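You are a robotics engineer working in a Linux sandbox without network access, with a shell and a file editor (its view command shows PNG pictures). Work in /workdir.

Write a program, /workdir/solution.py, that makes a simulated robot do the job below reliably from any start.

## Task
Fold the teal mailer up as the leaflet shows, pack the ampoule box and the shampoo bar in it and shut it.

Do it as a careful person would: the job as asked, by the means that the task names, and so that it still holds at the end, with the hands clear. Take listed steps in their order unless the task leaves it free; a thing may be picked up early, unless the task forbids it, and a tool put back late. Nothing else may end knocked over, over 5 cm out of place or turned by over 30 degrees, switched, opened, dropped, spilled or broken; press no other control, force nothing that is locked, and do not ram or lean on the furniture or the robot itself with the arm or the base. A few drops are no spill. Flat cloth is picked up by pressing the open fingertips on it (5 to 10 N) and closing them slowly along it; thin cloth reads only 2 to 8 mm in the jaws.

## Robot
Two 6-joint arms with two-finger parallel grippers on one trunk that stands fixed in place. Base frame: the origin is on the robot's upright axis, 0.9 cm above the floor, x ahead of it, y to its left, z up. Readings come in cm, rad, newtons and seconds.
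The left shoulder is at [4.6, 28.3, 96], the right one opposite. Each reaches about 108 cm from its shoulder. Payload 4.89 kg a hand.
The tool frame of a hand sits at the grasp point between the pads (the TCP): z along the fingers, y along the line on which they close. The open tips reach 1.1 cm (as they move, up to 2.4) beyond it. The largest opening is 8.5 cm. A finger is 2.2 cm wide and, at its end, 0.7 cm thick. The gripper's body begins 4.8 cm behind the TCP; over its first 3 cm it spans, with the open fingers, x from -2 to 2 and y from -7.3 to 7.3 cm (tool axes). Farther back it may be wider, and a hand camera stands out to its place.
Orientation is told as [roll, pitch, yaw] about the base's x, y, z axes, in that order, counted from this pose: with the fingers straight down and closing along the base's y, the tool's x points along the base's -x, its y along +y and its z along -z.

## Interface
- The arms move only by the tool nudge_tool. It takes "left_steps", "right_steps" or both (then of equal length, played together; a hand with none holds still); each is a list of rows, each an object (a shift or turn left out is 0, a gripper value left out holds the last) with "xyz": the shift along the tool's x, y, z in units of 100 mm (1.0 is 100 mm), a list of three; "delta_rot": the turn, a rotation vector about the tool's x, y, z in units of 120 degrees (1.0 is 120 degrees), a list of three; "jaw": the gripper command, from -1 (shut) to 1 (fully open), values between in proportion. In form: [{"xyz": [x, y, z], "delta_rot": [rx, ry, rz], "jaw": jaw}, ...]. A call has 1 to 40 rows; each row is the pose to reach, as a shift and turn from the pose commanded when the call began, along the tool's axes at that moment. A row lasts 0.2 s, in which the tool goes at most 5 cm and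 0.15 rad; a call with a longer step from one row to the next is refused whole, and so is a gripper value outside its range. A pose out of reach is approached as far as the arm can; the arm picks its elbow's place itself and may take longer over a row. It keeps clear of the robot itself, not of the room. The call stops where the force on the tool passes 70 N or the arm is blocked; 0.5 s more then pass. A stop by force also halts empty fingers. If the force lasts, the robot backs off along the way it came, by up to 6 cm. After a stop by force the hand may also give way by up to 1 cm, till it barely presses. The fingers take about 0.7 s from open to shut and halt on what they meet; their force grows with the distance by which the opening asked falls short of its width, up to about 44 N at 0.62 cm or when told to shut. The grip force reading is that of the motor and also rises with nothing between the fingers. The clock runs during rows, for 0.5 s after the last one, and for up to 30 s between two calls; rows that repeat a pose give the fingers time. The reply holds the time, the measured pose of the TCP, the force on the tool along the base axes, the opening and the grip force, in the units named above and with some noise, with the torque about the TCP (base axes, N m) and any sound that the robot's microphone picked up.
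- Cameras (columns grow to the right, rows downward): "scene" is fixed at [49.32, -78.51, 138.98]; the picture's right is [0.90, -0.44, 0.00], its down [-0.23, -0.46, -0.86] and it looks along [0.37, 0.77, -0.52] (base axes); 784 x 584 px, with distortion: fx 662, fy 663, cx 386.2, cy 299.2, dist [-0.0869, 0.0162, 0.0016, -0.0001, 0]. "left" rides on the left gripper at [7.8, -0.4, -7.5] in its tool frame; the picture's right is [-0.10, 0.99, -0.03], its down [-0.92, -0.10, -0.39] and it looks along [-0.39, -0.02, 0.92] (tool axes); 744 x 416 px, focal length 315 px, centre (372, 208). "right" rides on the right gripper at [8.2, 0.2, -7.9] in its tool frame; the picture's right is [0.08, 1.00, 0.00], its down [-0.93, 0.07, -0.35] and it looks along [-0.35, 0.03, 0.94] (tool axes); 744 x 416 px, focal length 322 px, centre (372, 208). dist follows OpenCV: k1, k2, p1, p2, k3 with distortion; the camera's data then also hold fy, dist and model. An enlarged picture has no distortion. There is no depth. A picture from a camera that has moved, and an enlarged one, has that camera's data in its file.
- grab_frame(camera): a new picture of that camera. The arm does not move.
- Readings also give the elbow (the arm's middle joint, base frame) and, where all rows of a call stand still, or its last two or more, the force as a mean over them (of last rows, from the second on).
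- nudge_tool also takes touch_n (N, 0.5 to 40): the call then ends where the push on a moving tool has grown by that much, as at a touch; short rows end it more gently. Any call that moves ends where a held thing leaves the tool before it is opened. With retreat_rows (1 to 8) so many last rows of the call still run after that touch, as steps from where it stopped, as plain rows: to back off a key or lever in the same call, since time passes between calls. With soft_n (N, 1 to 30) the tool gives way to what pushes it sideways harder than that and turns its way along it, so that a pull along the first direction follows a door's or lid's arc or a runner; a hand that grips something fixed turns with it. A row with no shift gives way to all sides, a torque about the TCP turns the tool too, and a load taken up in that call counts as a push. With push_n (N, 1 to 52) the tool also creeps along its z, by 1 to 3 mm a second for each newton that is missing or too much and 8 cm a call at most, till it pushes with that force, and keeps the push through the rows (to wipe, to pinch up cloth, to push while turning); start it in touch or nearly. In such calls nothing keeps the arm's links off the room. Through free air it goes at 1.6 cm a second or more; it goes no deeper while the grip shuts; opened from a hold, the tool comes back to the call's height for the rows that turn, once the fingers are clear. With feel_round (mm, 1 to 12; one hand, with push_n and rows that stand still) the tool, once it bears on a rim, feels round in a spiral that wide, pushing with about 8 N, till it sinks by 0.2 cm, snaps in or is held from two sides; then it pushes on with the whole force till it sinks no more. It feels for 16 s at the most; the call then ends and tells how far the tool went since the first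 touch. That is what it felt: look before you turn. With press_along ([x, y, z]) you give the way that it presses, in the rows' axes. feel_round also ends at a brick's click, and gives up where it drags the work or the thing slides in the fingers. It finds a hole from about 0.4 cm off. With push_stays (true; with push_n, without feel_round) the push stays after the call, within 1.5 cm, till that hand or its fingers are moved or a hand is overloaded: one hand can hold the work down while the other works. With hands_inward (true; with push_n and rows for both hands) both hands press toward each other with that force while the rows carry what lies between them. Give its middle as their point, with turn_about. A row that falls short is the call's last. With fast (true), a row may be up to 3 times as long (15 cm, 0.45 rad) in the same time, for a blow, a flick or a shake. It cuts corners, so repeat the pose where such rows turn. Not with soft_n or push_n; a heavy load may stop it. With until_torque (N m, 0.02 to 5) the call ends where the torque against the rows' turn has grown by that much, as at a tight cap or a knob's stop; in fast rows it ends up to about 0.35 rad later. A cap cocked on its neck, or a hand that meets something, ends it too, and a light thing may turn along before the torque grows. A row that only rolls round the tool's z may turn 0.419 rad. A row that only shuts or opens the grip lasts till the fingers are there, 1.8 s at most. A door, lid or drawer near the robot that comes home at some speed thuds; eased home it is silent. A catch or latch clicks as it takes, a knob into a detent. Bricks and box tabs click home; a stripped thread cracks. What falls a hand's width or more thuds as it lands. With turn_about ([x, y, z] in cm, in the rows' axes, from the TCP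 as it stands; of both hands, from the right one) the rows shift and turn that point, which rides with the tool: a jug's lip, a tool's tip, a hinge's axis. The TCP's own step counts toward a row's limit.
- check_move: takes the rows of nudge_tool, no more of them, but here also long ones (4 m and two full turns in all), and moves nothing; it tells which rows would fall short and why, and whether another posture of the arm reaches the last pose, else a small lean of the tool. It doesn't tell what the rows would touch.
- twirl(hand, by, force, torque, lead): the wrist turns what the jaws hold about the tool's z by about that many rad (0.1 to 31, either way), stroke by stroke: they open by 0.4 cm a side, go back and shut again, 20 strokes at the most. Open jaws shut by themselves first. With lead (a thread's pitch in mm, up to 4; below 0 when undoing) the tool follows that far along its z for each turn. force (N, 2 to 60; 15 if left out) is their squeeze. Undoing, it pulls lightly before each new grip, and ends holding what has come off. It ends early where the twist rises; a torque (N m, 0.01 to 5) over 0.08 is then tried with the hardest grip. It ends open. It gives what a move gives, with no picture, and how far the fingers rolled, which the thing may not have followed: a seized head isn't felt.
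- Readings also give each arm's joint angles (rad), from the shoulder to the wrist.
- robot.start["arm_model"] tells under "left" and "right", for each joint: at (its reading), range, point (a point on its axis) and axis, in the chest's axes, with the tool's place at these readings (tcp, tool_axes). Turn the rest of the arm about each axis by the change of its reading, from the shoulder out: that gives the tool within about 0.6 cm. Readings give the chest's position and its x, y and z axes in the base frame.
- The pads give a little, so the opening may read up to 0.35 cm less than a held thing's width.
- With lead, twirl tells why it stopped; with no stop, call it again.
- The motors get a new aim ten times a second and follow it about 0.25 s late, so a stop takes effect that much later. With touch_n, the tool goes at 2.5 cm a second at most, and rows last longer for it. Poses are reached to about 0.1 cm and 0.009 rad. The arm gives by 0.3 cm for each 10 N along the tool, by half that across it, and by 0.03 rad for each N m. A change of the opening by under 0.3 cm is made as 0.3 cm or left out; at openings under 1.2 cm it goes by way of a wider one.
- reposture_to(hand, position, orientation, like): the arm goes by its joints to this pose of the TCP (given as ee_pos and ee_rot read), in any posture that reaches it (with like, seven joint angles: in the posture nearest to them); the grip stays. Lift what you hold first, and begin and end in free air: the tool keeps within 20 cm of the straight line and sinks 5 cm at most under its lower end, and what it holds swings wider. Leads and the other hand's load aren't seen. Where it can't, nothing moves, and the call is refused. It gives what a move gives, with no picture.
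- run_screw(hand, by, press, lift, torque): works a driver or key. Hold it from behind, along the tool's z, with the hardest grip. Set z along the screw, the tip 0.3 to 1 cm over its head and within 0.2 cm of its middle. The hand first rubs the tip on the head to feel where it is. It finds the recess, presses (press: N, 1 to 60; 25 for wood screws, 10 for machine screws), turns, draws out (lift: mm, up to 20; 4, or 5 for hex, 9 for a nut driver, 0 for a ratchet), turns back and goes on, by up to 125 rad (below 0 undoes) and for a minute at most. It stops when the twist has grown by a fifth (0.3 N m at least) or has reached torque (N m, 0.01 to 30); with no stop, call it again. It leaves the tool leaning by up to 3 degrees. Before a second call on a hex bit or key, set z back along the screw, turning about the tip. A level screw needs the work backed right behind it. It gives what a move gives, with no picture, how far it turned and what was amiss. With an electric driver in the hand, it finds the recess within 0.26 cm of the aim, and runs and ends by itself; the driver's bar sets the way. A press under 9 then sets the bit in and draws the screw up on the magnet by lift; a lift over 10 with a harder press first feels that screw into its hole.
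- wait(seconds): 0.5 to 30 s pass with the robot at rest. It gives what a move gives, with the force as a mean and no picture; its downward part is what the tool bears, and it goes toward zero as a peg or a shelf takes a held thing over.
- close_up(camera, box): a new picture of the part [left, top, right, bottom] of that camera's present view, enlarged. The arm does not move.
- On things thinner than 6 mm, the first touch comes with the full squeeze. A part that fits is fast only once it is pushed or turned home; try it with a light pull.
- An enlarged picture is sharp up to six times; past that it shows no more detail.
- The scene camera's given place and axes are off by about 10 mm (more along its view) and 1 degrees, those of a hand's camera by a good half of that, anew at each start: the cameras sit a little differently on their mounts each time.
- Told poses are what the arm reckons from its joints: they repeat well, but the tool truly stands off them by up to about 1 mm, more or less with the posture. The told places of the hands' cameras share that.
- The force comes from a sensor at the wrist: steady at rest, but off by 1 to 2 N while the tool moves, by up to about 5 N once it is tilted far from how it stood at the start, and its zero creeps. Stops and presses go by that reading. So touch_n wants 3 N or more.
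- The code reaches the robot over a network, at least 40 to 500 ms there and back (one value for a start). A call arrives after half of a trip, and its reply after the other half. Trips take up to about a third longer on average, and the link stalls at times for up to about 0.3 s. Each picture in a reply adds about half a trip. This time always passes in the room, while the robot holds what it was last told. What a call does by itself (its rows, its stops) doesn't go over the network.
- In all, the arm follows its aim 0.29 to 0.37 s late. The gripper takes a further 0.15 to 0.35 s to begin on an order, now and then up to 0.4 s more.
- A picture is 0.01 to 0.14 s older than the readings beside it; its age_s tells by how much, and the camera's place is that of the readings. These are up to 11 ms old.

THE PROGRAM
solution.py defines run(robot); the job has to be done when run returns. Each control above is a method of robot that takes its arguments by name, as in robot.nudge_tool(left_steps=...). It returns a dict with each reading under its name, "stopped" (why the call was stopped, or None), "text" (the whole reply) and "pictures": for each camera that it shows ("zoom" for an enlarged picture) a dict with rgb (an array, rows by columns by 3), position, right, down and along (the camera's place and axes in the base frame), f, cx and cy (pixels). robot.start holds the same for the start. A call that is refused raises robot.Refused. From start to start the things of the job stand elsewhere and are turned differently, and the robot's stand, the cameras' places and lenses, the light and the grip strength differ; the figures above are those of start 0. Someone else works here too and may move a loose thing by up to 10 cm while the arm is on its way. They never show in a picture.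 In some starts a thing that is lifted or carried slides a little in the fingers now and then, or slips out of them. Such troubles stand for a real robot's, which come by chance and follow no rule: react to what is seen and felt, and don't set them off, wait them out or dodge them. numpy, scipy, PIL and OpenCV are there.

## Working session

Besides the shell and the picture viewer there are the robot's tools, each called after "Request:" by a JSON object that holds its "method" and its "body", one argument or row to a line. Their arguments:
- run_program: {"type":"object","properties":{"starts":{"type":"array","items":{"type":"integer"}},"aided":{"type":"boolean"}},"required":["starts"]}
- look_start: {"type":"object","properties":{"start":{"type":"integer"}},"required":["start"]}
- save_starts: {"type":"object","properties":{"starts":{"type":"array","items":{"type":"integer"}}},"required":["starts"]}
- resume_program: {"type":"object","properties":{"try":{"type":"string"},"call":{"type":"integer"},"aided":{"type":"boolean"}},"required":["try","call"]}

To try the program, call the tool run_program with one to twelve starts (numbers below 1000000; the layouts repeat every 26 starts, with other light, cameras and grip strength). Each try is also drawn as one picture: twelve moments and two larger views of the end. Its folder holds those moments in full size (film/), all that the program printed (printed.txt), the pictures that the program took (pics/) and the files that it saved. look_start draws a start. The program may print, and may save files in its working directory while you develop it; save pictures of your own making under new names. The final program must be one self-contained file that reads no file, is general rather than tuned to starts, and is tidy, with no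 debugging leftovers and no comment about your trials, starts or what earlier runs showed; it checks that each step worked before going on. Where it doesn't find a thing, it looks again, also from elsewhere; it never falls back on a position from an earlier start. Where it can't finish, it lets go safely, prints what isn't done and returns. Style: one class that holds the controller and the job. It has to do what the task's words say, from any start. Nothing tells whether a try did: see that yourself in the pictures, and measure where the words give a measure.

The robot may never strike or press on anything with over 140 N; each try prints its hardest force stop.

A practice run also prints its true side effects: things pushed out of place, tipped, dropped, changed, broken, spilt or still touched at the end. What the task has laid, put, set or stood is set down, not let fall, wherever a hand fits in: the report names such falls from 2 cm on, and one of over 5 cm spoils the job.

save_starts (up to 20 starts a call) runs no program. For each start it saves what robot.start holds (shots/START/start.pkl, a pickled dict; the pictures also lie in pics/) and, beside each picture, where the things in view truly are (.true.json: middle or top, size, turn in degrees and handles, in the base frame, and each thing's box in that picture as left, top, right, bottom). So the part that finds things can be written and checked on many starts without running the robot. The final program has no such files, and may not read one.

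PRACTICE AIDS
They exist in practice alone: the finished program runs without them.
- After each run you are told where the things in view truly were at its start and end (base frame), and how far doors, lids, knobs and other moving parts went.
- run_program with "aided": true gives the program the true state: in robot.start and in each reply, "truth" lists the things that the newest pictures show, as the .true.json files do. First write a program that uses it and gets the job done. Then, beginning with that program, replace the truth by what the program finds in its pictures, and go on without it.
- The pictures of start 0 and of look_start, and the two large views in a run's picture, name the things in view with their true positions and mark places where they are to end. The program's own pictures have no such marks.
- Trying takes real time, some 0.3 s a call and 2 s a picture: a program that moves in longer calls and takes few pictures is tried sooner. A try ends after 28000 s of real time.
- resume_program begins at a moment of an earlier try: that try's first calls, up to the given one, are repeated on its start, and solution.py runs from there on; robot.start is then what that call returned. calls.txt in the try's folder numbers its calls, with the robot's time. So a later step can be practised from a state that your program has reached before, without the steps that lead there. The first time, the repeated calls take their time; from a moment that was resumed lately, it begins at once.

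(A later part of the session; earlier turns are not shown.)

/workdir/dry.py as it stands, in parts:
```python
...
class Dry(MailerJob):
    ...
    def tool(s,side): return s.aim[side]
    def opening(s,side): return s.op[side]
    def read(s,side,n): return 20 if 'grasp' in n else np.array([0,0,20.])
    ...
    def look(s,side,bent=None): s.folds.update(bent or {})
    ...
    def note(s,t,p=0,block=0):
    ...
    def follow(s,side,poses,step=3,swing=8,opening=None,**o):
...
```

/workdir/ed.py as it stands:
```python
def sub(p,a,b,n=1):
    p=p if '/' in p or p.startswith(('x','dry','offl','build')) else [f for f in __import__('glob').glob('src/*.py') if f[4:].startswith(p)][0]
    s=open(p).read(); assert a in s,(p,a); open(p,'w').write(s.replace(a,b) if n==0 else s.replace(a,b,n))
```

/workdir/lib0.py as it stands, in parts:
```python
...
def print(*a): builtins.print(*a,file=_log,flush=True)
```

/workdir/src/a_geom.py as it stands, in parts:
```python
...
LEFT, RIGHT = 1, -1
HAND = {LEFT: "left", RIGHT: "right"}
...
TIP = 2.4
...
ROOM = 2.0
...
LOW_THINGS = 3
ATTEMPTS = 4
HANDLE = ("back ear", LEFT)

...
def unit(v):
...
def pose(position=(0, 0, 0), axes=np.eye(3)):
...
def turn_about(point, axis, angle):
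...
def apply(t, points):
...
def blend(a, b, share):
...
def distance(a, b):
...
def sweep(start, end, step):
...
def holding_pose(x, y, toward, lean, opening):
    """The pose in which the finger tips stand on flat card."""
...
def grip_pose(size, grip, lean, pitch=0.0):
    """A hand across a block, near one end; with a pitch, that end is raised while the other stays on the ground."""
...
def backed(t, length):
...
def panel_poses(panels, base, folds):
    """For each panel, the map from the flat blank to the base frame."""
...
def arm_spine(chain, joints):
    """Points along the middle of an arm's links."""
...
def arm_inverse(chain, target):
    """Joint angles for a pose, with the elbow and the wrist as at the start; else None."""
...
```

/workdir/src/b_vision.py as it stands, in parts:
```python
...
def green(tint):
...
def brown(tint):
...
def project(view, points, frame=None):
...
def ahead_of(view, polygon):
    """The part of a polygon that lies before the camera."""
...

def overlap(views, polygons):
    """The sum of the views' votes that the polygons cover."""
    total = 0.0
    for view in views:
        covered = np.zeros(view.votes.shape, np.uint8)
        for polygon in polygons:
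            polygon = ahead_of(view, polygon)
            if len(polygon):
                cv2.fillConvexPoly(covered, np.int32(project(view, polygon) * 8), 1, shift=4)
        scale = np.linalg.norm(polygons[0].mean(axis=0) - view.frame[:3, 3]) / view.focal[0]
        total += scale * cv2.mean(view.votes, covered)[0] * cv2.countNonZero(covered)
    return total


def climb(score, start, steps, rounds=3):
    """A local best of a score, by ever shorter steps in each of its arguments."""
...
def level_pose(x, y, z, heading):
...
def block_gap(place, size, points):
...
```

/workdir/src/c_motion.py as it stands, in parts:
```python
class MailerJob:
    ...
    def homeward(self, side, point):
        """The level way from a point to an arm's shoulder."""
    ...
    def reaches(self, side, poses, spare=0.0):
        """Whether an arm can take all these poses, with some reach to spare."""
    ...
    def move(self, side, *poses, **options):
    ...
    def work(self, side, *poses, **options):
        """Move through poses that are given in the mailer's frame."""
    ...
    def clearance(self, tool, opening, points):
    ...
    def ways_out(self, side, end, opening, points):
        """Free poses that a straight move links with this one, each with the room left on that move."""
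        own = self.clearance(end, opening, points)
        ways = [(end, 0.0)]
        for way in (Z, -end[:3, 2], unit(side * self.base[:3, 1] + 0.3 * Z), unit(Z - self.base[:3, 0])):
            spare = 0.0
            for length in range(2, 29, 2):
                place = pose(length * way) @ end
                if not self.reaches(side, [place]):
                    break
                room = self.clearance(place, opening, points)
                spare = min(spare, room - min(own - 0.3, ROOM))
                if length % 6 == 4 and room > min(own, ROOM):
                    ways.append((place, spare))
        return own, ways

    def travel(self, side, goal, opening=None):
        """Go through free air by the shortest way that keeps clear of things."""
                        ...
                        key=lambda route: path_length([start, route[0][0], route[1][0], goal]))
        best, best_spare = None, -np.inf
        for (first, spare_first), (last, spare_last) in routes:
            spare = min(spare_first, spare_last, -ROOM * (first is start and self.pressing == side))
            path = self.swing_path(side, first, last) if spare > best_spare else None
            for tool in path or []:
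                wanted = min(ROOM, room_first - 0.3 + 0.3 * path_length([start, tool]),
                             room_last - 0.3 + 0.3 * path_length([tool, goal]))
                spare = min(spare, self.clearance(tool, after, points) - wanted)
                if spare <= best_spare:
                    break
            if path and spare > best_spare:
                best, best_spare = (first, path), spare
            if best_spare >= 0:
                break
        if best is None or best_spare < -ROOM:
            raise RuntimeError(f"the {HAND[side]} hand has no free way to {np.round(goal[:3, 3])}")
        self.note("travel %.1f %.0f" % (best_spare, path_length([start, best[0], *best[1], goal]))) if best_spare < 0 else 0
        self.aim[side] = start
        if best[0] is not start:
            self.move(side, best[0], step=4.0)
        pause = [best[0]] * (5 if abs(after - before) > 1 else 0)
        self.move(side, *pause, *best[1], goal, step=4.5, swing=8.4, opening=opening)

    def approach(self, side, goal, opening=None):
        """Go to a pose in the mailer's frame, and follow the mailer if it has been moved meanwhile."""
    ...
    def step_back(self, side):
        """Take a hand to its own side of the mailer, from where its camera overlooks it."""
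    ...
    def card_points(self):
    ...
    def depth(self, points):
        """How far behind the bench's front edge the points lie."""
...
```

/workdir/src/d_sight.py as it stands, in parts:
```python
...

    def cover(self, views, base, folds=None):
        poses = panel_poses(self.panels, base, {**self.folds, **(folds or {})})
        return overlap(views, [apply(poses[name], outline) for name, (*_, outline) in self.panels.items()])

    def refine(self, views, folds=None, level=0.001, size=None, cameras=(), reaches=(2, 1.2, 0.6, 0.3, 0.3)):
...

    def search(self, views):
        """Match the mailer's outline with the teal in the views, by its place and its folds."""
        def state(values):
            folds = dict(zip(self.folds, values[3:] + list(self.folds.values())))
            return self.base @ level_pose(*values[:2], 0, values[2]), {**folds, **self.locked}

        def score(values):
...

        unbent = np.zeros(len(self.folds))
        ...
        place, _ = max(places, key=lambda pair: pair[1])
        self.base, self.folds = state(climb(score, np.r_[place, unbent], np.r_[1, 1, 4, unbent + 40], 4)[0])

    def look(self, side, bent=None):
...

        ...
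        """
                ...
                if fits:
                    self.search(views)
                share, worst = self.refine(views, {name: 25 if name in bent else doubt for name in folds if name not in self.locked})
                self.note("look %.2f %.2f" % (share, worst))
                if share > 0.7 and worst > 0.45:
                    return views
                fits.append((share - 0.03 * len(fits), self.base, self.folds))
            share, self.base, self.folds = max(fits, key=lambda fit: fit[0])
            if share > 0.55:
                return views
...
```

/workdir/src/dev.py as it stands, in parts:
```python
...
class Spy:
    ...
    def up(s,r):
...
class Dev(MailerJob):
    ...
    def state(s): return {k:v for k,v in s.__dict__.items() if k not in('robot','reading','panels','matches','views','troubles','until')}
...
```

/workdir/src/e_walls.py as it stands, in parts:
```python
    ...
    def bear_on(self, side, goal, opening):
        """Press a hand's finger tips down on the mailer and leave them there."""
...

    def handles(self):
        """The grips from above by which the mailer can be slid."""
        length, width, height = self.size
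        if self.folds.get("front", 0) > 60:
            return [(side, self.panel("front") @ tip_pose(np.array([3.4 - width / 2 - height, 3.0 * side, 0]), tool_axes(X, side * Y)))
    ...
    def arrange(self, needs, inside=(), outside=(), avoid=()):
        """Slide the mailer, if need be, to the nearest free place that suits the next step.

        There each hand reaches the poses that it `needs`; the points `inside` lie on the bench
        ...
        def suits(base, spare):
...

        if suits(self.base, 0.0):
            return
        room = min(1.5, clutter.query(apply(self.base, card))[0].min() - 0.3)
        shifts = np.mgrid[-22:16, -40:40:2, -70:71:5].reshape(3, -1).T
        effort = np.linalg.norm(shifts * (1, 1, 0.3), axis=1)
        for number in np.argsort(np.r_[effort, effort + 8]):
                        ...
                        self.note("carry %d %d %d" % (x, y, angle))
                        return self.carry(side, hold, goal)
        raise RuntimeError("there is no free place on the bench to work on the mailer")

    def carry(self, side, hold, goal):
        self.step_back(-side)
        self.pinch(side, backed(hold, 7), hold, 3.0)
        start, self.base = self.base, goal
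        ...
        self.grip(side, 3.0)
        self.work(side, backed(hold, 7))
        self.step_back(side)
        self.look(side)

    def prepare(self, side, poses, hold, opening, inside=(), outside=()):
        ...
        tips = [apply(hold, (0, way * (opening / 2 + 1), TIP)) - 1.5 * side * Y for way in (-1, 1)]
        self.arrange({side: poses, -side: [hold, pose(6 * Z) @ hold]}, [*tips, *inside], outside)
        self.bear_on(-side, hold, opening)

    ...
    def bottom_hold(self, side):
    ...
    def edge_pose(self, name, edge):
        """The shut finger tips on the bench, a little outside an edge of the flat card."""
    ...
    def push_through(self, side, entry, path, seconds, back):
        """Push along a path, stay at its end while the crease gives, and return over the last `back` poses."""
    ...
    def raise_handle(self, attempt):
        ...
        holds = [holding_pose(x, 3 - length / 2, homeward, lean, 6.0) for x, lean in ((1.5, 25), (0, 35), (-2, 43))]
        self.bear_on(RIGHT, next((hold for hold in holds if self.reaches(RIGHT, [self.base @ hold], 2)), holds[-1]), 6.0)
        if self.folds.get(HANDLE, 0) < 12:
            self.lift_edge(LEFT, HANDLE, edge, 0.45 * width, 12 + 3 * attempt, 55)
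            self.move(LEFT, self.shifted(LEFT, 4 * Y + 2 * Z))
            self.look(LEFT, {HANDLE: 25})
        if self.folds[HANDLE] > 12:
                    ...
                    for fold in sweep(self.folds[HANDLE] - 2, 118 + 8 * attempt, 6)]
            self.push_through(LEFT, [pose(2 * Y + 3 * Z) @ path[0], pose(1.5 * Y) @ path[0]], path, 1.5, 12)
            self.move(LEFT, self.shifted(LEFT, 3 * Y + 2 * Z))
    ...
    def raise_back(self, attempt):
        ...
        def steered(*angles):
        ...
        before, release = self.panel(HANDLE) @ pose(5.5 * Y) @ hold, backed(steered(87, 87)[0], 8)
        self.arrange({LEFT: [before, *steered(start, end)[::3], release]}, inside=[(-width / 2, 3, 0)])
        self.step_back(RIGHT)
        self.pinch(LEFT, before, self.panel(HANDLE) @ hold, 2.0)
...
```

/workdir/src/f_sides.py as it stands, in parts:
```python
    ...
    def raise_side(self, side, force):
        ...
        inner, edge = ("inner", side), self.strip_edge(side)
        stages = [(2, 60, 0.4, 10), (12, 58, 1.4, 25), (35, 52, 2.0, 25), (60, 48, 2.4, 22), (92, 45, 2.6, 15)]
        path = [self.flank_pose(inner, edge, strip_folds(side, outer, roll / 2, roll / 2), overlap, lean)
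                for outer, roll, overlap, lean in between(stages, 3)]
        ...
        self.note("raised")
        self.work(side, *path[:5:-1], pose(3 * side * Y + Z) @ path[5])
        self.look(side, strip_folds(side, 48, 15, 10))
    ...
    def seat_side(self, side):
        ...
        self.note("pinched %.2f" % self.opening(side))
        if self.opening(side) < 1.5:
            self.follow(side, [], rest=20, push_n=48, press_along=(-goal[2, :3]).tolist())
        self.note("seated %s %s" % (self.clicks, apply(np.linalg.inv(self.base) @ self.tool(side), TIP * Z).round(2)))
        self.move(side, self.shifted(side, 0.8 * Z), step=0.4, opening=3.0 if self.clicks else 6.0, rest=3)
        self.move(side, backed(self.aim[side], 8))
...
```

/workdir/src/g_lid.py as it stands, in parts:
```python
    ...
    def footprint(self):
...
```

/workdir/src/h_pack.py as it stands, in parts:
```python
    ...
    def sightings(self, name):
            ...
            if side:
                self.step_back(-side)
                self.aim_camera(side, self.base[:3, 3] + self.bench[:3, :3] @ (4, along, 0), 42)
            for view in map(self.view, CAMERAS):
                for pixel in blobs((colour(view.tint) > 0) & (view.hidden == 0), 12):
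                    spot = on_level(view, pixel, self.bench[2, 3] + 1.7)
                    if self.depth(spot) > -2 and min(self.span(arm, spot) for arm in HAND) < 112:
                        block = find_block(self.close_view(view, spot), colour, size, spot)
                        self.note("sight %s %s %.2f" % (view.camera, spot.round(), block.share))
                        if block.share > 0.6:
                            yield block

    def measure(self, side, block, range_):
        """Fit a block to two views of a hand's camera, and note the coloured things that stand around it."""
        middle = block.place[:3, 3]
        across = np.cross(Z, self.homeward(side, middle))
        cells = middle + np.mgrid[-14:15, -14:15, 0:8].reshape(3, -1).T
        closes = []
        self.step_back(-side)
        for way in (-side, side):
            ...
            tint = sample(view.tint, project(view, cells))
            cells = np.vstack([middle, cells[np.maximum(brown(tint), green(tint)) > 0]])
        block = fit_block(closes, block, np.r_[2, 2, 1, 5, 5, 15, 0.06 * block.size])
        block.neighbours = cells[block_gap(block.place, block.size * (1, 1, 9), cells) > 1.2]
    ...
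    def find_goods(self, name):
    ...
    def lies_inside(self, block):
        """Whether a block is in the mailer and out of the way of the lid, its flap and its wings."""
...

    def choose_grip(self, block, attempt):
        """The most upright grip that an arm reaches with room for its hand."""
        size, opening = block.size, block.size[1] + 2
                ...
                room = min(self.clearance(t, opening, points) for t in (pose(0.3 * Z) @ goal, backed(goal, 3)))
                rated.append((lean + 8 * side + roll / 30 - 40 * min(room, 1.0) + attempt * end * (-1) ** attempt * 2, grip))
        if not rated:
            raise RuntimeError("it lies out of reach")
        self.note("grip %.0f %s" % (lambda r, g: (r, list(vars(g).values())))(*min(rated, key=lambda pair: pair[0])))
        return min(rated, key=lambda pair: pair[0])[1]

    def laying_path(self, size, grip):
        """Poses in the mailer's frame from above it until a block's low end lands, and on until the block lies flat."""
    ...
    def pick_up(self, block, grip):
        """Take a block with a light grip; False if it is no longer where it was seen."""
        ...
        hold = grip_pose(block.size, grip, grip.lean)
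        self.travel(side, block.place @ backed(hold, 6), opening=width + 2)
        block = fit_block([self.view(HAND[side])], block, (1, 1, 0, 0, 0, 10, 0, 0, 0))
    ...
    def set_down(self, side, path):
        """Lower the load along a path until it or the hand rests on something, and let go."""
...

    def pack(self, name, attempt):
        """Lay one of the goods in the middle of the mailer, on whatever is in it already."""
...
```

```bash
cd /workdir && python3 - <<'E'
from ed import sub
# ---- 1 look
sub('b_','''def overlap(views, polygons):
    """The sum of the views' votes that the polygons cover."""
    total = 0.0
    for view in views:
        covered = np.zeros(view.votes.shape, np.uint8)
        for polygon in polygons:
            polygon = ahead_of(view, polygon)
            if len(polygon):
                cv2.fillConvexPoly(covered, np.int32(project(view, polygon) * 8), 1, shift=4)
''','''def silhouette(view, polygons):
    covered = np.zeros(view.votes.shape, np.uint8)
    for polygon in polygons:
        polygon = ahead_of(view, polygon)
        if len(polygon):
            cv2.fillConvexPoly(covered, np.int32(project(view, polygon) * 8), 1, shift=4)
    return covered


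def stray(view, polygons):
    """What share of the teal that hangs together with the polygons lies outside of them."""
    covered = cv2.dilate(silhouette(view, polygons), np.ones((7, 7))) > 0
    patches = cv2.connectedComponents(np.uint8(view.votes > 0))[1]
    attached = np.isin(patches, patches[covered]) & (patches > 0)
    return (attached & ~covered).sum() / (attached.sum() + 300)


def overlap(views, polygons):
    """The sum of the views' votes that the polygons cover."""
    total = 0.0
    for view in views:
        covered = silhouette(view, polygons)
''')
sub('d_','''    def cover(self, views, base, folds=None):
        poses = panel_poses(self.panels, base, {**self.folds, **(folds or {})})
        return overlap(views, [apply(poses[name], outline) for name, (*_, outline) in self.panels.items()])
''','''    def outlines(self, base, folds=None):
        poses = panel_poses(self.panels, base, {**self.folds, **(folds or {})})
        return [apply(poses[name], outline) for name, (*_, outline) in self.panels.items()]

    def cover(self, views, base, folds=None):
        return overlap(views, self.outlines(base, folds))
''')
sub('d_','''    def search(self, views):
        """Match the mailer's outline with the teal in the views, by its place and its folds."""''','''    def search(self, views, bent):
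        """Match the mailer's outline with the teal in the views, by its place and its folds, the `bent` ones above all."""''')
sub('d_','''        self.base, self.folds = state(climb(score, np.r_[place, unbent], np.r_[1, 1, 4, unbent + 40], 4)[0])
''','''        undone = np.array([-bent.get(name, 0.0) for name in self.folds])
        start = max((np.r_[shift, share * undone] for shift in (0 * place, place) for share in (0, -0.5, 0.5, 1)), key=score)
        self.base, self.folds = state(climb(score, start, np.r_[1, 1, 4, unbent + 40], 4)[0])
''')
sub('d_','self.search(views)','self.search(views, bent)')
sub('d_','''                self.note("look %.2f %.2f" % (share, worst))
                if share > 0.7 and worst > 0.45:
                    return views
                fits.append((share - 0.03 * len(fits), self.base, self.folds))
''','''                left_over = max(stray(view, self.outlines(self.base)) for view in views)
                self.note("look %.2f %.2f %.2f" % (share - left_over, worst, left_over))
                if share > 0.7 and worst > 0.45 and left_over < 0.04:
                    return views
                fits.append((share - left_over - 0.03 * len(fits), self.base, self.folds))
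''')
sub('d_','if share > 0.55:','if share > 0.5:')
# ---- 2 planner
sub('c_','''            for length in range(2, 29, 2):
''','''            for length in np.r_[1:12, 12:29:2]:
''')
sub('c_','''                spare = min(spare, room - min(own - 0.3, ROOM))
''','''                if room < min(own - 0.12, -0.12) and length > 1:
                    break
                spare = min(spare, room - min(own - 0.3 + 0.05 * length, ROOM))
''')
sub('c_','''        for way in (Z, -end[:3, 2], unit(side * self.base[:3, 1] + 0.3 * Z), unit(Z - self.base[:3, 0])):''',
'''        back, aside = self.base[:3, 0], side * self.base[:3, 1]
        for way in map(unit, (Z, -end[:3, 2], aside + 0.3 * Z, Z - 0.2 * back, Z - back)):''')
sub('c_','''                spare = min(spare, self.clearance(tool, after, points) - wanted)
''','''                room = self.clearance(tool, after, points)
                spare = min(spare, room - wanted + 3 * min(room - min(room_first, room_last, 0), 0))
''')
sub('c_','''            self.move(side, best[0], step=4.0)
''','''            self.move(side, best[0], step=np.clip(2 * room_first, 1.5, 4.0))
''')
sub('c_','''        self.move(side, *pause, *best[1], goal, step=4.5, swing=8.4, opening=opening)
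''','''        ending = [blend(best[1][-1], goal, share) for share in sweep(0, 1, np.clip(2 * room_last, 1.2, 4.0) / (distance(best[1][-1], goal) + 0.01))]
        self.move(side, *pause, *best[1], *ending[1:], step=4.5 if best_spare > -0.5 else 2.0, swing=8.4, opening=opening)
''')
# ---- 3 handle, drag
sub('e_','''    def handles(self):
        """The grips from above by which the mailer can be slid."""
        length, width, height = self.size
''','''    def lies_flat(self):
        return max(self.folds.get(HANDLE, 0), self.folds.get("front", 0)) < 40

    def handles(self):
        """The grips from above by which the mailer can be slid; a flat blank can only be pressed on."""
        length, width, height = self.size
        if self.lies_flat():
            return [(side, holding_pose(width / 2 - 2, 0, self.homeward(side, self.base[:3, 3]) @ self.base[:3, :3], 20, 7.0))
                    for side in HAND]
''')
sub('e_','''        """Slide the mailer, if need be, to the nearest free place that suits the next step.
''','''        """Slide the mailer, if need be, to the nearest free place that suits the next step; False if there is none.
''')
sub('e_','''        if suits(self.base, 0.0):
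            return
''','''        if suits(self.base, 0.0):
            return True
''')
sub('e_','''        effort = np''','''        shifts = shifts[shifts[:, 2] == 0] if self.lies_flat() else shifts
        effort = np''')
sub('e_','''                        return self.carry(side, hold, goal)
        raise RuntimeError("there is no free place on the bench to work on the mailer")

    def carry(self, side, hold, goal):
        self.step_back(-side)
        self.pinch''','''                        self.step_back(-side)
                        (self.drag if self.lies_flat() else self.carry)(side, hold, goal)
                        self.step_back(side)
                        self.look(side)
                        return True
        return False

    def drag(self, side, hold, goal):
        self.approach(side, pose(2 * Z) @ hold, 7.0)
        self.work(side, pose(0.1 * Z) @ hold, step=0.6)
        push = dict(push_n=6, press_along=(-hold[2, :3]).tolist())
        self.follow(side, [], rest=5, **push)
        self.follow(side, [pose((goal - self.base)[:3, 3]) @ self.aim[side]], step=0.8, **push)
        self.base = goal
        self.work(side, pose(7 * Z) @ hold)

    def carry(self, side, hold, goal):
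        self.pinch''')
sub('e_','''        self.work(side, backed(hold, 7))
        self.step_back(side)
        self.look(side)
''','''        self.work(side, backed(hold, 7))
''')
sub('e_','''        self.arrange({side: poses, -side: [hold, pose(6 * Z) @ hold]}, [*tips, *inside], outside)
''','''        if not self.arrange({side: poses, -side: [hold, pose(6 * Z) @ hold]}, [*tips, *inside], outside):
            raise RuntimeError(NO_PLACE)
''')
sub('e_','''        self.arrange({LEFT: [before, *steered(start, end)[::3], release]}, inside=[(-width / 2, 3, 0)])
''','''        if not self.arrange({LEFT: [before, *steered(start, end)[::3], release]}, inside=[(-width / 2, 3, 0)]):
            raise RuntimeError(NO_PLACE)
''')
sub('a_','ATTEMPTS = 4\n','ATTEMPTS = 5\nNO_PLACE = "there is no free place on the bench to work on the mailer"\n')
sub('e_','''        self.bear_on(RIGHT, next(''','''        needs = {LEFT: [self.edge_pose(HANDLE, edge + 3 * Y)], RIGHT: holds[-1:]}
        if not all(self.reaches(side, self.base @ np.array(poses), 0.5) for side, poses in needs.items()) and not self.arrange(needs):
            raise RuntimeError(NO_PLACE)
        self.bear_on(RIGHT, next(''')
sub('e_','''            self.push_through(LEFT, [pose(2 * Y + 3 * Z)''','''            if not self.reaches(LEFT, [self.base @ path[0]], 4):
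                path = [t @ turn_about(TIP * Z, X, -20) for t in path]
            self.push_through(LEFT, [pose(2 * Y + 3 * Z)''')
sub('e_','4 * Y + 2 * Z))\n            self.look(LEFT, {HANDLE: 25','3.5 * Y + 2 * Z))\n            self.look(LEFT, {HANDLE: 25')
# ---- 4, 5 sides
sub('f_','[(2, 60, 0.4, 10), (12, 58, 1.4, 25),','[(0, 59, 1.2, 5), (2, 60, 1.4, 18), (12, 58, 1.6, 25),')
sub('f_','roll / 2, roll / 2','0.35 * roll, 0.65 * roll')
sub('f_','*path[:5:-1], pose(3 * side * Y + Z) @ path[5])','*path[:8:-1], pose(3 * side * Y + Z) @ path[8])')
sub('f_','''        if self.opening(side) < 1.5:
            self.follow(side, [], rest=20, push_n=48, press_along=(-goal[2, :3]).tolist())
        self.note("seated %s %s" % (self.clicks, apply(np.linalg.inv(self.base) @ self.tool(side), TIP * Z).round(2)))
''','''        for opening, force in ((0.0, 48), (1.05, 44), (2.0, 44)) if 0.6 < self.opening(side) < 1.5 else ():
            self.follow(side, [], rest=16, opening=opening, push_n=force, press_along=(-goal[2, :3]).tolist())
            self.note("seated %s %s" % (self.clicks, apply(np.linalg.inv(self.base) @ self.tool(side), TIP * Z).round(2)))
''')
# ---- 6 pack
sub('h_','''        closes = []
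''','''        closes, coloured = [], True
''')
sub('h_','''            cells = np.vstack([middle, cells[np.maximum(brown(tint), green(tint)) > 0]])
''','''            coloured &= np.array([brown(tint), green(tint)]).reshape(2, -1, 8) > 0
        cells = cells[(coloured & coloured[..., :2].any(axis=-1, keepdims=True)).any(axis=0).ravel()]
''')
sub('h_','-14:15, 0:8]','-14:15, -1:7]')
sub('h_','''    def choose_grip(self, block, attempt):
        """The most upright grip that an arm reaches with room for its hand."""''','''    def grips(self, block, attempt):
        """For each arm that reaches a block, its most upright grip with room for the hand; the better one first."""''')
sub('h_','attempt * end * (-1) ** attempt * 2','3 * attempt * end * (-1) ** attempt')
s=open('src/h_pack.py').read()
a=s.index('        self.note("grip %.0f'); b=s.index('    def laying_path')
s=s[:a]+'''        best = {}
        for rating, grip in sorted(rated, key=lambda pair: pair[0]):
            self.note("grip %.0f %s" % (rating, list(vars(grip).values()))) if grip.side not in best else 0
            best.setdefault(grip.side, grip)
        return list(best.values())

'''+s[b:]
s=s[:s.index('    def pack(self')]+'''    def make_way(self, block, grip):
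        """Put the mailer where this hand can lay a block in it, and where its arm passes over it."""
        chain, path = self.chain[grip.side], self.laying_path(block.size, grip)
        arm = arm_spine(chain, arm_inverse(chain, block.place @ grip_pose(block.size, grip, grip.lean)))
        return self.arrange({grip.side: [path[0], path[-1]]}, self.footprint(), avoid=arm)

    def lay_in(self, block, grip):
        """Lay the load in the middle of the mailer, on whatever is in it already, and see where it has ended up."""
        side, path = grip.side, self.laying_path(block.size, grip)
        self.approach(side, path[0])
        self.work(side, *path[:3], step=1.0)
        self.set_down(side, self.base @ np.array(path[3:]))
        self.work(side, path[0])
        self.look(side)
        block.place = self.base @ path[-1] @ np.linalg.inv(grip_pose(block.size, grip, 0))
        return self.measure(side, block, 38)

    def pass_on(self, block, grip):
        """Move a block to a free part of the bench where the other hand can take it."""
        side, hold = grip.side, grip_pose(block.size, grip, grip.lean)
        points = np.vstack([self.clutter, block.neighbours, apply(self.base, self.card_points())])
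        middle, heading = block.place[:3, 3], np.degrees(np.arctan2(block.place[1, 0], block.place[0, 0]))
        for x, y, angle in sorted(np.mgrid[-24:11:2, -30:31:2, -40:41:20].reshape(3, -1).T, key=lambda shift: np.linalg.norm(shift * (1, 1, 0.1))):
            place = level_pose(middle[0] + x, middle[1] + y, self.bench[2, 3] + block.size[2] / 2, heading + angle)
            others = [place @ grip_pose(block.size, SimpleNamespace(end=end, roll=0, lean=10), 10) for end in (1, -1)]
            if (self.depth(place[:3, 3]) > 8 and self.reaches(side, [place @ hold, pose(8 * Z) @ place @ hold], 1)
                    and block_gap(place, block.size, points).min() > 3 and self.clearance(pose(Z) @ place @ hold, 5.0, points) > 1
                    and any(self.reaches(-side, [t], 3) and self.clearance(pose(Z) @ t, 7.0, points) > 1.3 for t in others)):
                self.note("pass on %d %d %d" % (x, y, angle))
                if self.pick_up(block, grip):
                    self.travel(side, pose(3 * Z) @ place @ hold)
                    self.set_down(side, [place @ hold])
                return
        raise RuntimeError("neither hand can bring it to the mailer")

    def pack(self, name, attempt):
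        block = self.find_goods(name)
        if not self.lies_inside(block):
            grips = self.grips(block, attempt)
            grip = next((grip for grip in grips if self.make_way(block, grip)), None)
            if grip is None:
                self.pass_on(block, grips[0])
            elif self.pick_up(block, grip):
                block = self.lay_in(block, grip)
        if block.share > 0.4 and self.lies_inside(block):
            self.packed[name] = block.size[2]
        return name in self.packed
'''
s=s.replace('''        self.travel(side, block.place @ backed(hold, 6)''','''        self.step_back(-side)
        self.travel(side, block.place @ backed(hold, 6)''')
open('src/h_pack.py','w').write(s)
E
cat > t4.py <<'E'
from dry import *
j=Dry('045_start32','rside'); j.op={1:0.,-1:3.0}; j.bear_on(RIGHT,*j.bottom_hold(RIGHT)); print(j.msgs,[apply(np.linalg.inv(j.base)@t,TIP*Z).round().tolist() for s,t,o in j.trace if s==RIGHT][5::4])
E
python3 t4.py; (time python3 dry.py 045_start33:flap 045_start36:flap 045_start26 ) 2>&1 | cut -c1-220 | grep -v -E "^$|user|sys" &  python3 dry.py 043_start25 045_start37 | cut -c1-220; wait
```

```text
[] [[-3.0, -19.0, 16.0], [-3.0, -8.0, 18.0], [-3.0, -5.0, 15.0], [-2.0, -5.0, 10.0], [-1.0, -5.0, 6.0], [-0.0, -5.0, 1.0]]
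045_start33:flap 
   pack('shampoo bar',) 3s | carry -5 -12 20
045_start36:flap 
   pack('ampoule box',) 9s | carry 5 4 10 | EXC the left hand has no free way to [92.  8. 86.] travel<pick_up<pack
045_start26 
   raise_front 1s | carry -3 0 0 | 
   raise_back 1s | carry -2 0 55 | 
   turn_ear('back', -1) 1s | carry 0 6 -20 | 
   pack('shampoo bar',) 2s | carry 1 -8 -5
real	0m33.959s
043_start25 
   raise_handle 1s | carry -8 2 0 | 
   raise_front 2s | carry -3 -2 -30 | 
   raise_back 1s | carry 3 2 40 | 
   turn_ear('back', 1) 5s | carry 1 2 -35 | 
   turn_ear('back', -1) 5s | carry -6 -8 -20 | 
   fold_side(-1,) 2s | carry 4 -2 5 | 
   fold_side(1,) 4s | carry -1 -4 -5 | 
   fold_wing(1,) 2s | carry 3 0 25 | 
   fold_wing(-1,) 1s | carry 2 -2 -15
045_start37 
   raise_front 1s | carry -6 0 -10 | 
   fold_wing(1,) 1s | carry 3 0 -5
```

```bash
cd /workdir && ls && wc -l src/*.py && cat src/h_pack.py
```

```text
build.py
dry.py
ed.py
hm
kin.py
lg
lib0.py
lk.py
log.txt
mont.py
offl.py
old
pics
runs
shots
sm
solution.py
src
start0
t2.py
t3.py
t4.py
t_find.py
t_ik.py
t_item.py
t_map.py
tools.py
view
x1.py
zm
  326 src/a_geom.py
  323 src/b_vision.py
  223 src/c_motion.py
  236 src/d_sight.py
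   74 src/dev.py
  270 src/e_walls.py
   86 src/f_sides.py
   83 src/g_lid.py
  170 src/h_pack.py
   61 src/i_run.py
 1852 total

    # ------------------------------------------------------------ finding the goods

    def close_view(self, view, point):
        """An enlarged view of what lies within ten cm of a point."""
        whole = np.array(view.rgb.shape[1::-1])
        half = whole * min(0.5, 10 * view.focal[1] / whole[1] / abs((point - view.frame[:3, 3]) @ view.frame[:3, 2]))
        middle = np.clip(project(view, point), half, whole - half)
        box = np.int32([middle - half, middle + half]).ravel().tolist()
        return self.view(view.camera, self.robot.close_up(camera=view.camera, box=box)["pictures"]["zoom"])

    def sightings(self, name):
        """Each thing on the bench that looks like this one, with the hands looking from ever new places."""
        colour, size = GOODS[name]
        for side, along in ((None, 0), (RIGHT, -30), (LEFT, 0), (RIGHT, -60), (LEFT, 30)):
            if side:
                self.step_back(-side)
                self.aim_camera(side, self.base[:3, 3] + self.bench[:3, :3] @ (4, along, 0), 42)
            for view in map(self.view, CAMERAS):
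                for pixel in blobs((colour(view.tint) > 0) & (view.hidden == 0), 12):
                    spot = on_level(view, pixel, self.bench[2, 3] + 1.7)
                    if self.depth(spot) > -2 and min(self.span(arm, spot) for arm in HAND) < 112:
                        block = find_block(self.close_view(view, spot), colour, size, spot)
                        self.note("sight %s %s %.2f" % (view.camera, spot.round(), block.share))
                        if block.share > 0.6:
                            yield block

    def measure(self, side, block, range_):
        """Fit a block to two views of a hand's camera, and note the coloured things that stand around it."""
        middle = block.place[:3, 3]
        across = np.cross(Z, self.homeward(side, middle))
        cells = middle + np.mgrid[-14:15, -14:15, -1:7].reshape(3, -1).T
        closes, coloured = [], True
        self.step_back(-side)
        for way in (-side, side):
            view = self.view_from(side, middle + 7 * way * across, range_)
            closes.append(self.close_view(view, middle))
            tint = sample(view.tint, project(view, cells))
            coloured &= np.array([brown(tint), green(tint)]).reshape(2, -1, 8) > 0
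        cells = cells[(coloured & coloured[..., :2].any(axis=-1, keepdims=True)).any(axis=0).ravel()]
        block = fit_block(closes, block, np.r_[2, 2, 1, 5, 5, 15, 0.06 * block.size])
        block.neighbours = cells[block_gap(block.place, block.size * (1, 1, 9), cells) > 1.2]
        self.note("measured", block=block)
        return block

    def find_goods(self, name):
        for block in self.sightings(name):
            side = min(HAND, key=lambda arm: self.span(arm, block.place[:3, 3]) + 6 * arm)
            near_mailer = distance(block.place, self.base) < 18
            block = self.measure(side, block, 38 if near_mailer or side == LEFT else 27)
            if block.share > 0.55:
                return block
        raise RuntimeError(f"the {name} isn't in sight")

    def lies_inside(self, block):
        """Whether a block is in the mailer and out of the way of the lid, its flap and its wings."""
        length, width, height = self.size
        x, y, z = apply(np.linalg.inv(self.base), np.vstack(block_faces(block.place, block.size))).T
        return bool(((x > 0.5 - width / 2) & (x < width / 2 + 0.5) & (np.abs(y) < length / 2 - 1.1) & (z < height - 0.2)).all())

    # ------------------------------------------------------------ packing

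    def grips(self, block, attempt):
        """For each arm that reaches a block, its most upright grip with room for the hand; the better one first."""
        size, opening = block.size, block.size[1] + 2
        tall = self.clutter[self.clutter[:, 2] > self.bench[2, 3] + LOW_THINGS + 0.5]
        tall = tall[block_gap(block.place, size * (1, 1, 9), tall) > 3]
        points = np.vstack([tall, block.neighbours, apply(self.base, self.card_points())])
        rated = []
        for side, end, roll, lean in itertools.product(HAND, (1, -1), (0, 180), range(0 if self.packed else 10, 46, 5)):
            grip = SimpleNamespace(side=side, end=end, roll=roll, lean=lean)
            goal = block.place @ grip_pose(size, grip, lean)
            if self.reaches(side, [goal, backed(goal, 6), pose(2 * Z) @ goal, pose(2 * Z) @ backed(goal, 6)], 0.7):
                room = min(self.clearance(t, opening, points) for t in (pose(0.3 * Z) @ goal, backed(goal, 3)))
                rated.append((lean + 8 * side + roll / 30 - 40 * min(room, 1.0) + 3 * attempt * end * (-1) ** attempt, grip))
        if not rated:
            raise RuntimeError("it lies out of reach")
        best = {}
        for rating, grip in sorted(rated, key=lambda pair: pair[0]):
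            self.note("grip %.0f %s" % (rating, list(vars(grip).values()))) if grip.side not in best else 0
            best.setdefault(grip.side, grip)
        return list(best.values())

    def laying_path(self, size, grip):
        """Poses in the mailer's frame from above it until a block's low end lands, and on until the block lies flat."""
        ground = CARD / 2 + sum(self.packed.values())
        heading = 90 * grip.side * grip.end + grip.roll
        arc = [level_pose(0.1, 0, ground + size[2] / 2, heading) @ grip_pose(size, grip, 0, pitch) for pitch in sweep(grip.lean, 0, 2)]
        over_rim = self.size[2] + 2.5 - ground
        return [pose(over_rim * Z - 2.5 * X) @ arc[0], pose((over_rim - 3.5) * Z - X) @ arc[0], pose(1.8 * Z) @ arc[0], *arc]

    def pick_up(self, block, grip):
        """Take a block with a light grip; False if it is no longer where it was seen."""
        side, width = grip.side, block.size[1]
        hold = grip_pose(block.size, grip, grip.lean)
        self.step_back(-side)
        self.travel(side, block.place @ backed(hold, 6), opening=width + 2)
        block = fit_block([self.view(HAND[side])], block, (1, 1, 0, 0, 0, 10, 0, 0, 0))
        self.note("before", block=block)
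        if block.share < 0.5:
            return False
        goal = block.place @ hold
        if not self.follow(side, [backed(goal, 4), goal], step=0.4, touch_n=6):
            raise RuntimeError("the fingers met something on their way down")
        for opening in np.arange(width + 0.3, width - 1.2, -0.32):
            self.grip(side, opening)
            if self.read(side, "grasp_force") > 10:
                break
        else:
            raise RuntimeError("it isn't between the fingers")
        self.note("gripped %.2f %.0f" % (self.opening(side), self.read(side, "grasp_force")))
        self.load = SimpleNamespace(side=side, place=np.linalg.inv(hold), size=block.size, taken_at=goal)
        self.move(side, pose(2 * Z) @ goal, pose(2 * Z) @ backed(goal, 6), step=1.0)
        return True

    def set_down(self, side, path):
        """Lower the load along a path until it or the hand rests on something, and let go."""
        self.follow(side, [*path, pose(-0.5 * Z) @ path[-1]], step=0.12, touch_n=5)
        self.note("down", block=SimpleNamespace(place=self.tool(side) @ self.load.place, size=self.load.size, share=0))
        self.load = None
        self.move(side, pose(0.15 * Z) @ self.aim[side], opening=self.opening(side) + 0.7, rest=5)
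        self.move(side, pose(7 * Z) @ self.aim[side], step=1.0)

    def make_way(self, block, grip):
        """Put the mailer where this hand can lay a block in it, and where its arm passes over it."""
        chain, path = self.chain[grip.side], self.laying_path(block.size, grip)
        arm = arm_spine(chain, arm_inverse(chain, block.place @ grip_pose(block.size, grip, grip.lean)))
        return self.arrange({grip.side: [path[0], path[-1]]}, self.footprint(), avoid=arm)

    def lay_in(self, block, grip):
        """Lay the load in the middle of the mailer, on whatever is in it already, and see where it has ended up."""
        side, path = grip.side, self.laying_path(block.size, grip)
        self.approach(side, path[0])
        self.work(side, *path[:3], step=1.0)
        self.set_down(side, self.base @ np.array(path[3:]))
        self.work(side, path[0])
        self.look(side)
        block.place = self.base @ path[-1] @ np.linalg.inv(grip_pose(block.size, grip, 0))
        return self.measure(side, block, 38)

    def pass_on(self, block, grip):
        """Move a block to a free part of the bench where the other hand can take it."""
        side, hold = grip.side, grip_pose(block.size, grip, grip.lean)
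        points = np.vstack([self.clutter, block.neighbours, apply(self.base, self.card_points())])
        middle, heading = block.place[:3, 3], np.degrees(np.arctan2(block.place[1, 0], block.place[0, 0]))
        for x, y, angle in sorted(np.mgrid[-24:11:2, -30:31:2, -40:41:20].reshape(3, -1).T, key=lambda shift: np.linalg.norm(shift * (1, 1, 0.1))):
            place = level_pose(middle[0] + x, middle[1] + y, self.bench[2, 3] + block.size[2] / 2, heading + angle)
            others = [place @ grip_pose(block.size, SimpleNamespace(end=end, roll=0, lean=10), 10) for end in (1, -1)]
            if (self.depth(place[:3, 3]) > 8 and self.reaches(side, [place @ hold, pose(8 * Z) @ place @ hold], 1)
                    and block_gap(place, block.size, points).min() > 3 and self.clearance(pose(Z) @ place @ hold, 5.0, points) > 1
                    and any(self.reaches(-side, [t], 3) and self.clearance(pose(Z) @ t, 7.0, points) > 1.3 for t in others)):
                self.note("pass on %d %d %d" % (x, y, angle))
                if self.pick_up(block, grip):
                    self.travel(side, pose(3 * Z) @ place @ hold)
                    self.set_down(side, [place @ hold])
                return
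        raise RuntimeError("neither hand can bring it to the mailer")

    def pack(self, name, attempt):
        block = self.find_goods(name)
        if not self.lies_inside(block):
            grips = self.grips(block, attempt)
            grip = next((grip for grip in grips if self.make_way(block, grip)), None)
            if grip is None:
                self.pass_on(block, grips[0])
            elif self.pick_up(block, grip):
                block = self.lay_in(block, grip)
        if block.share > 0.4 and self.lies_inside(block):
            self.packed[name] = block.size[2]
        return name in self.packed
```

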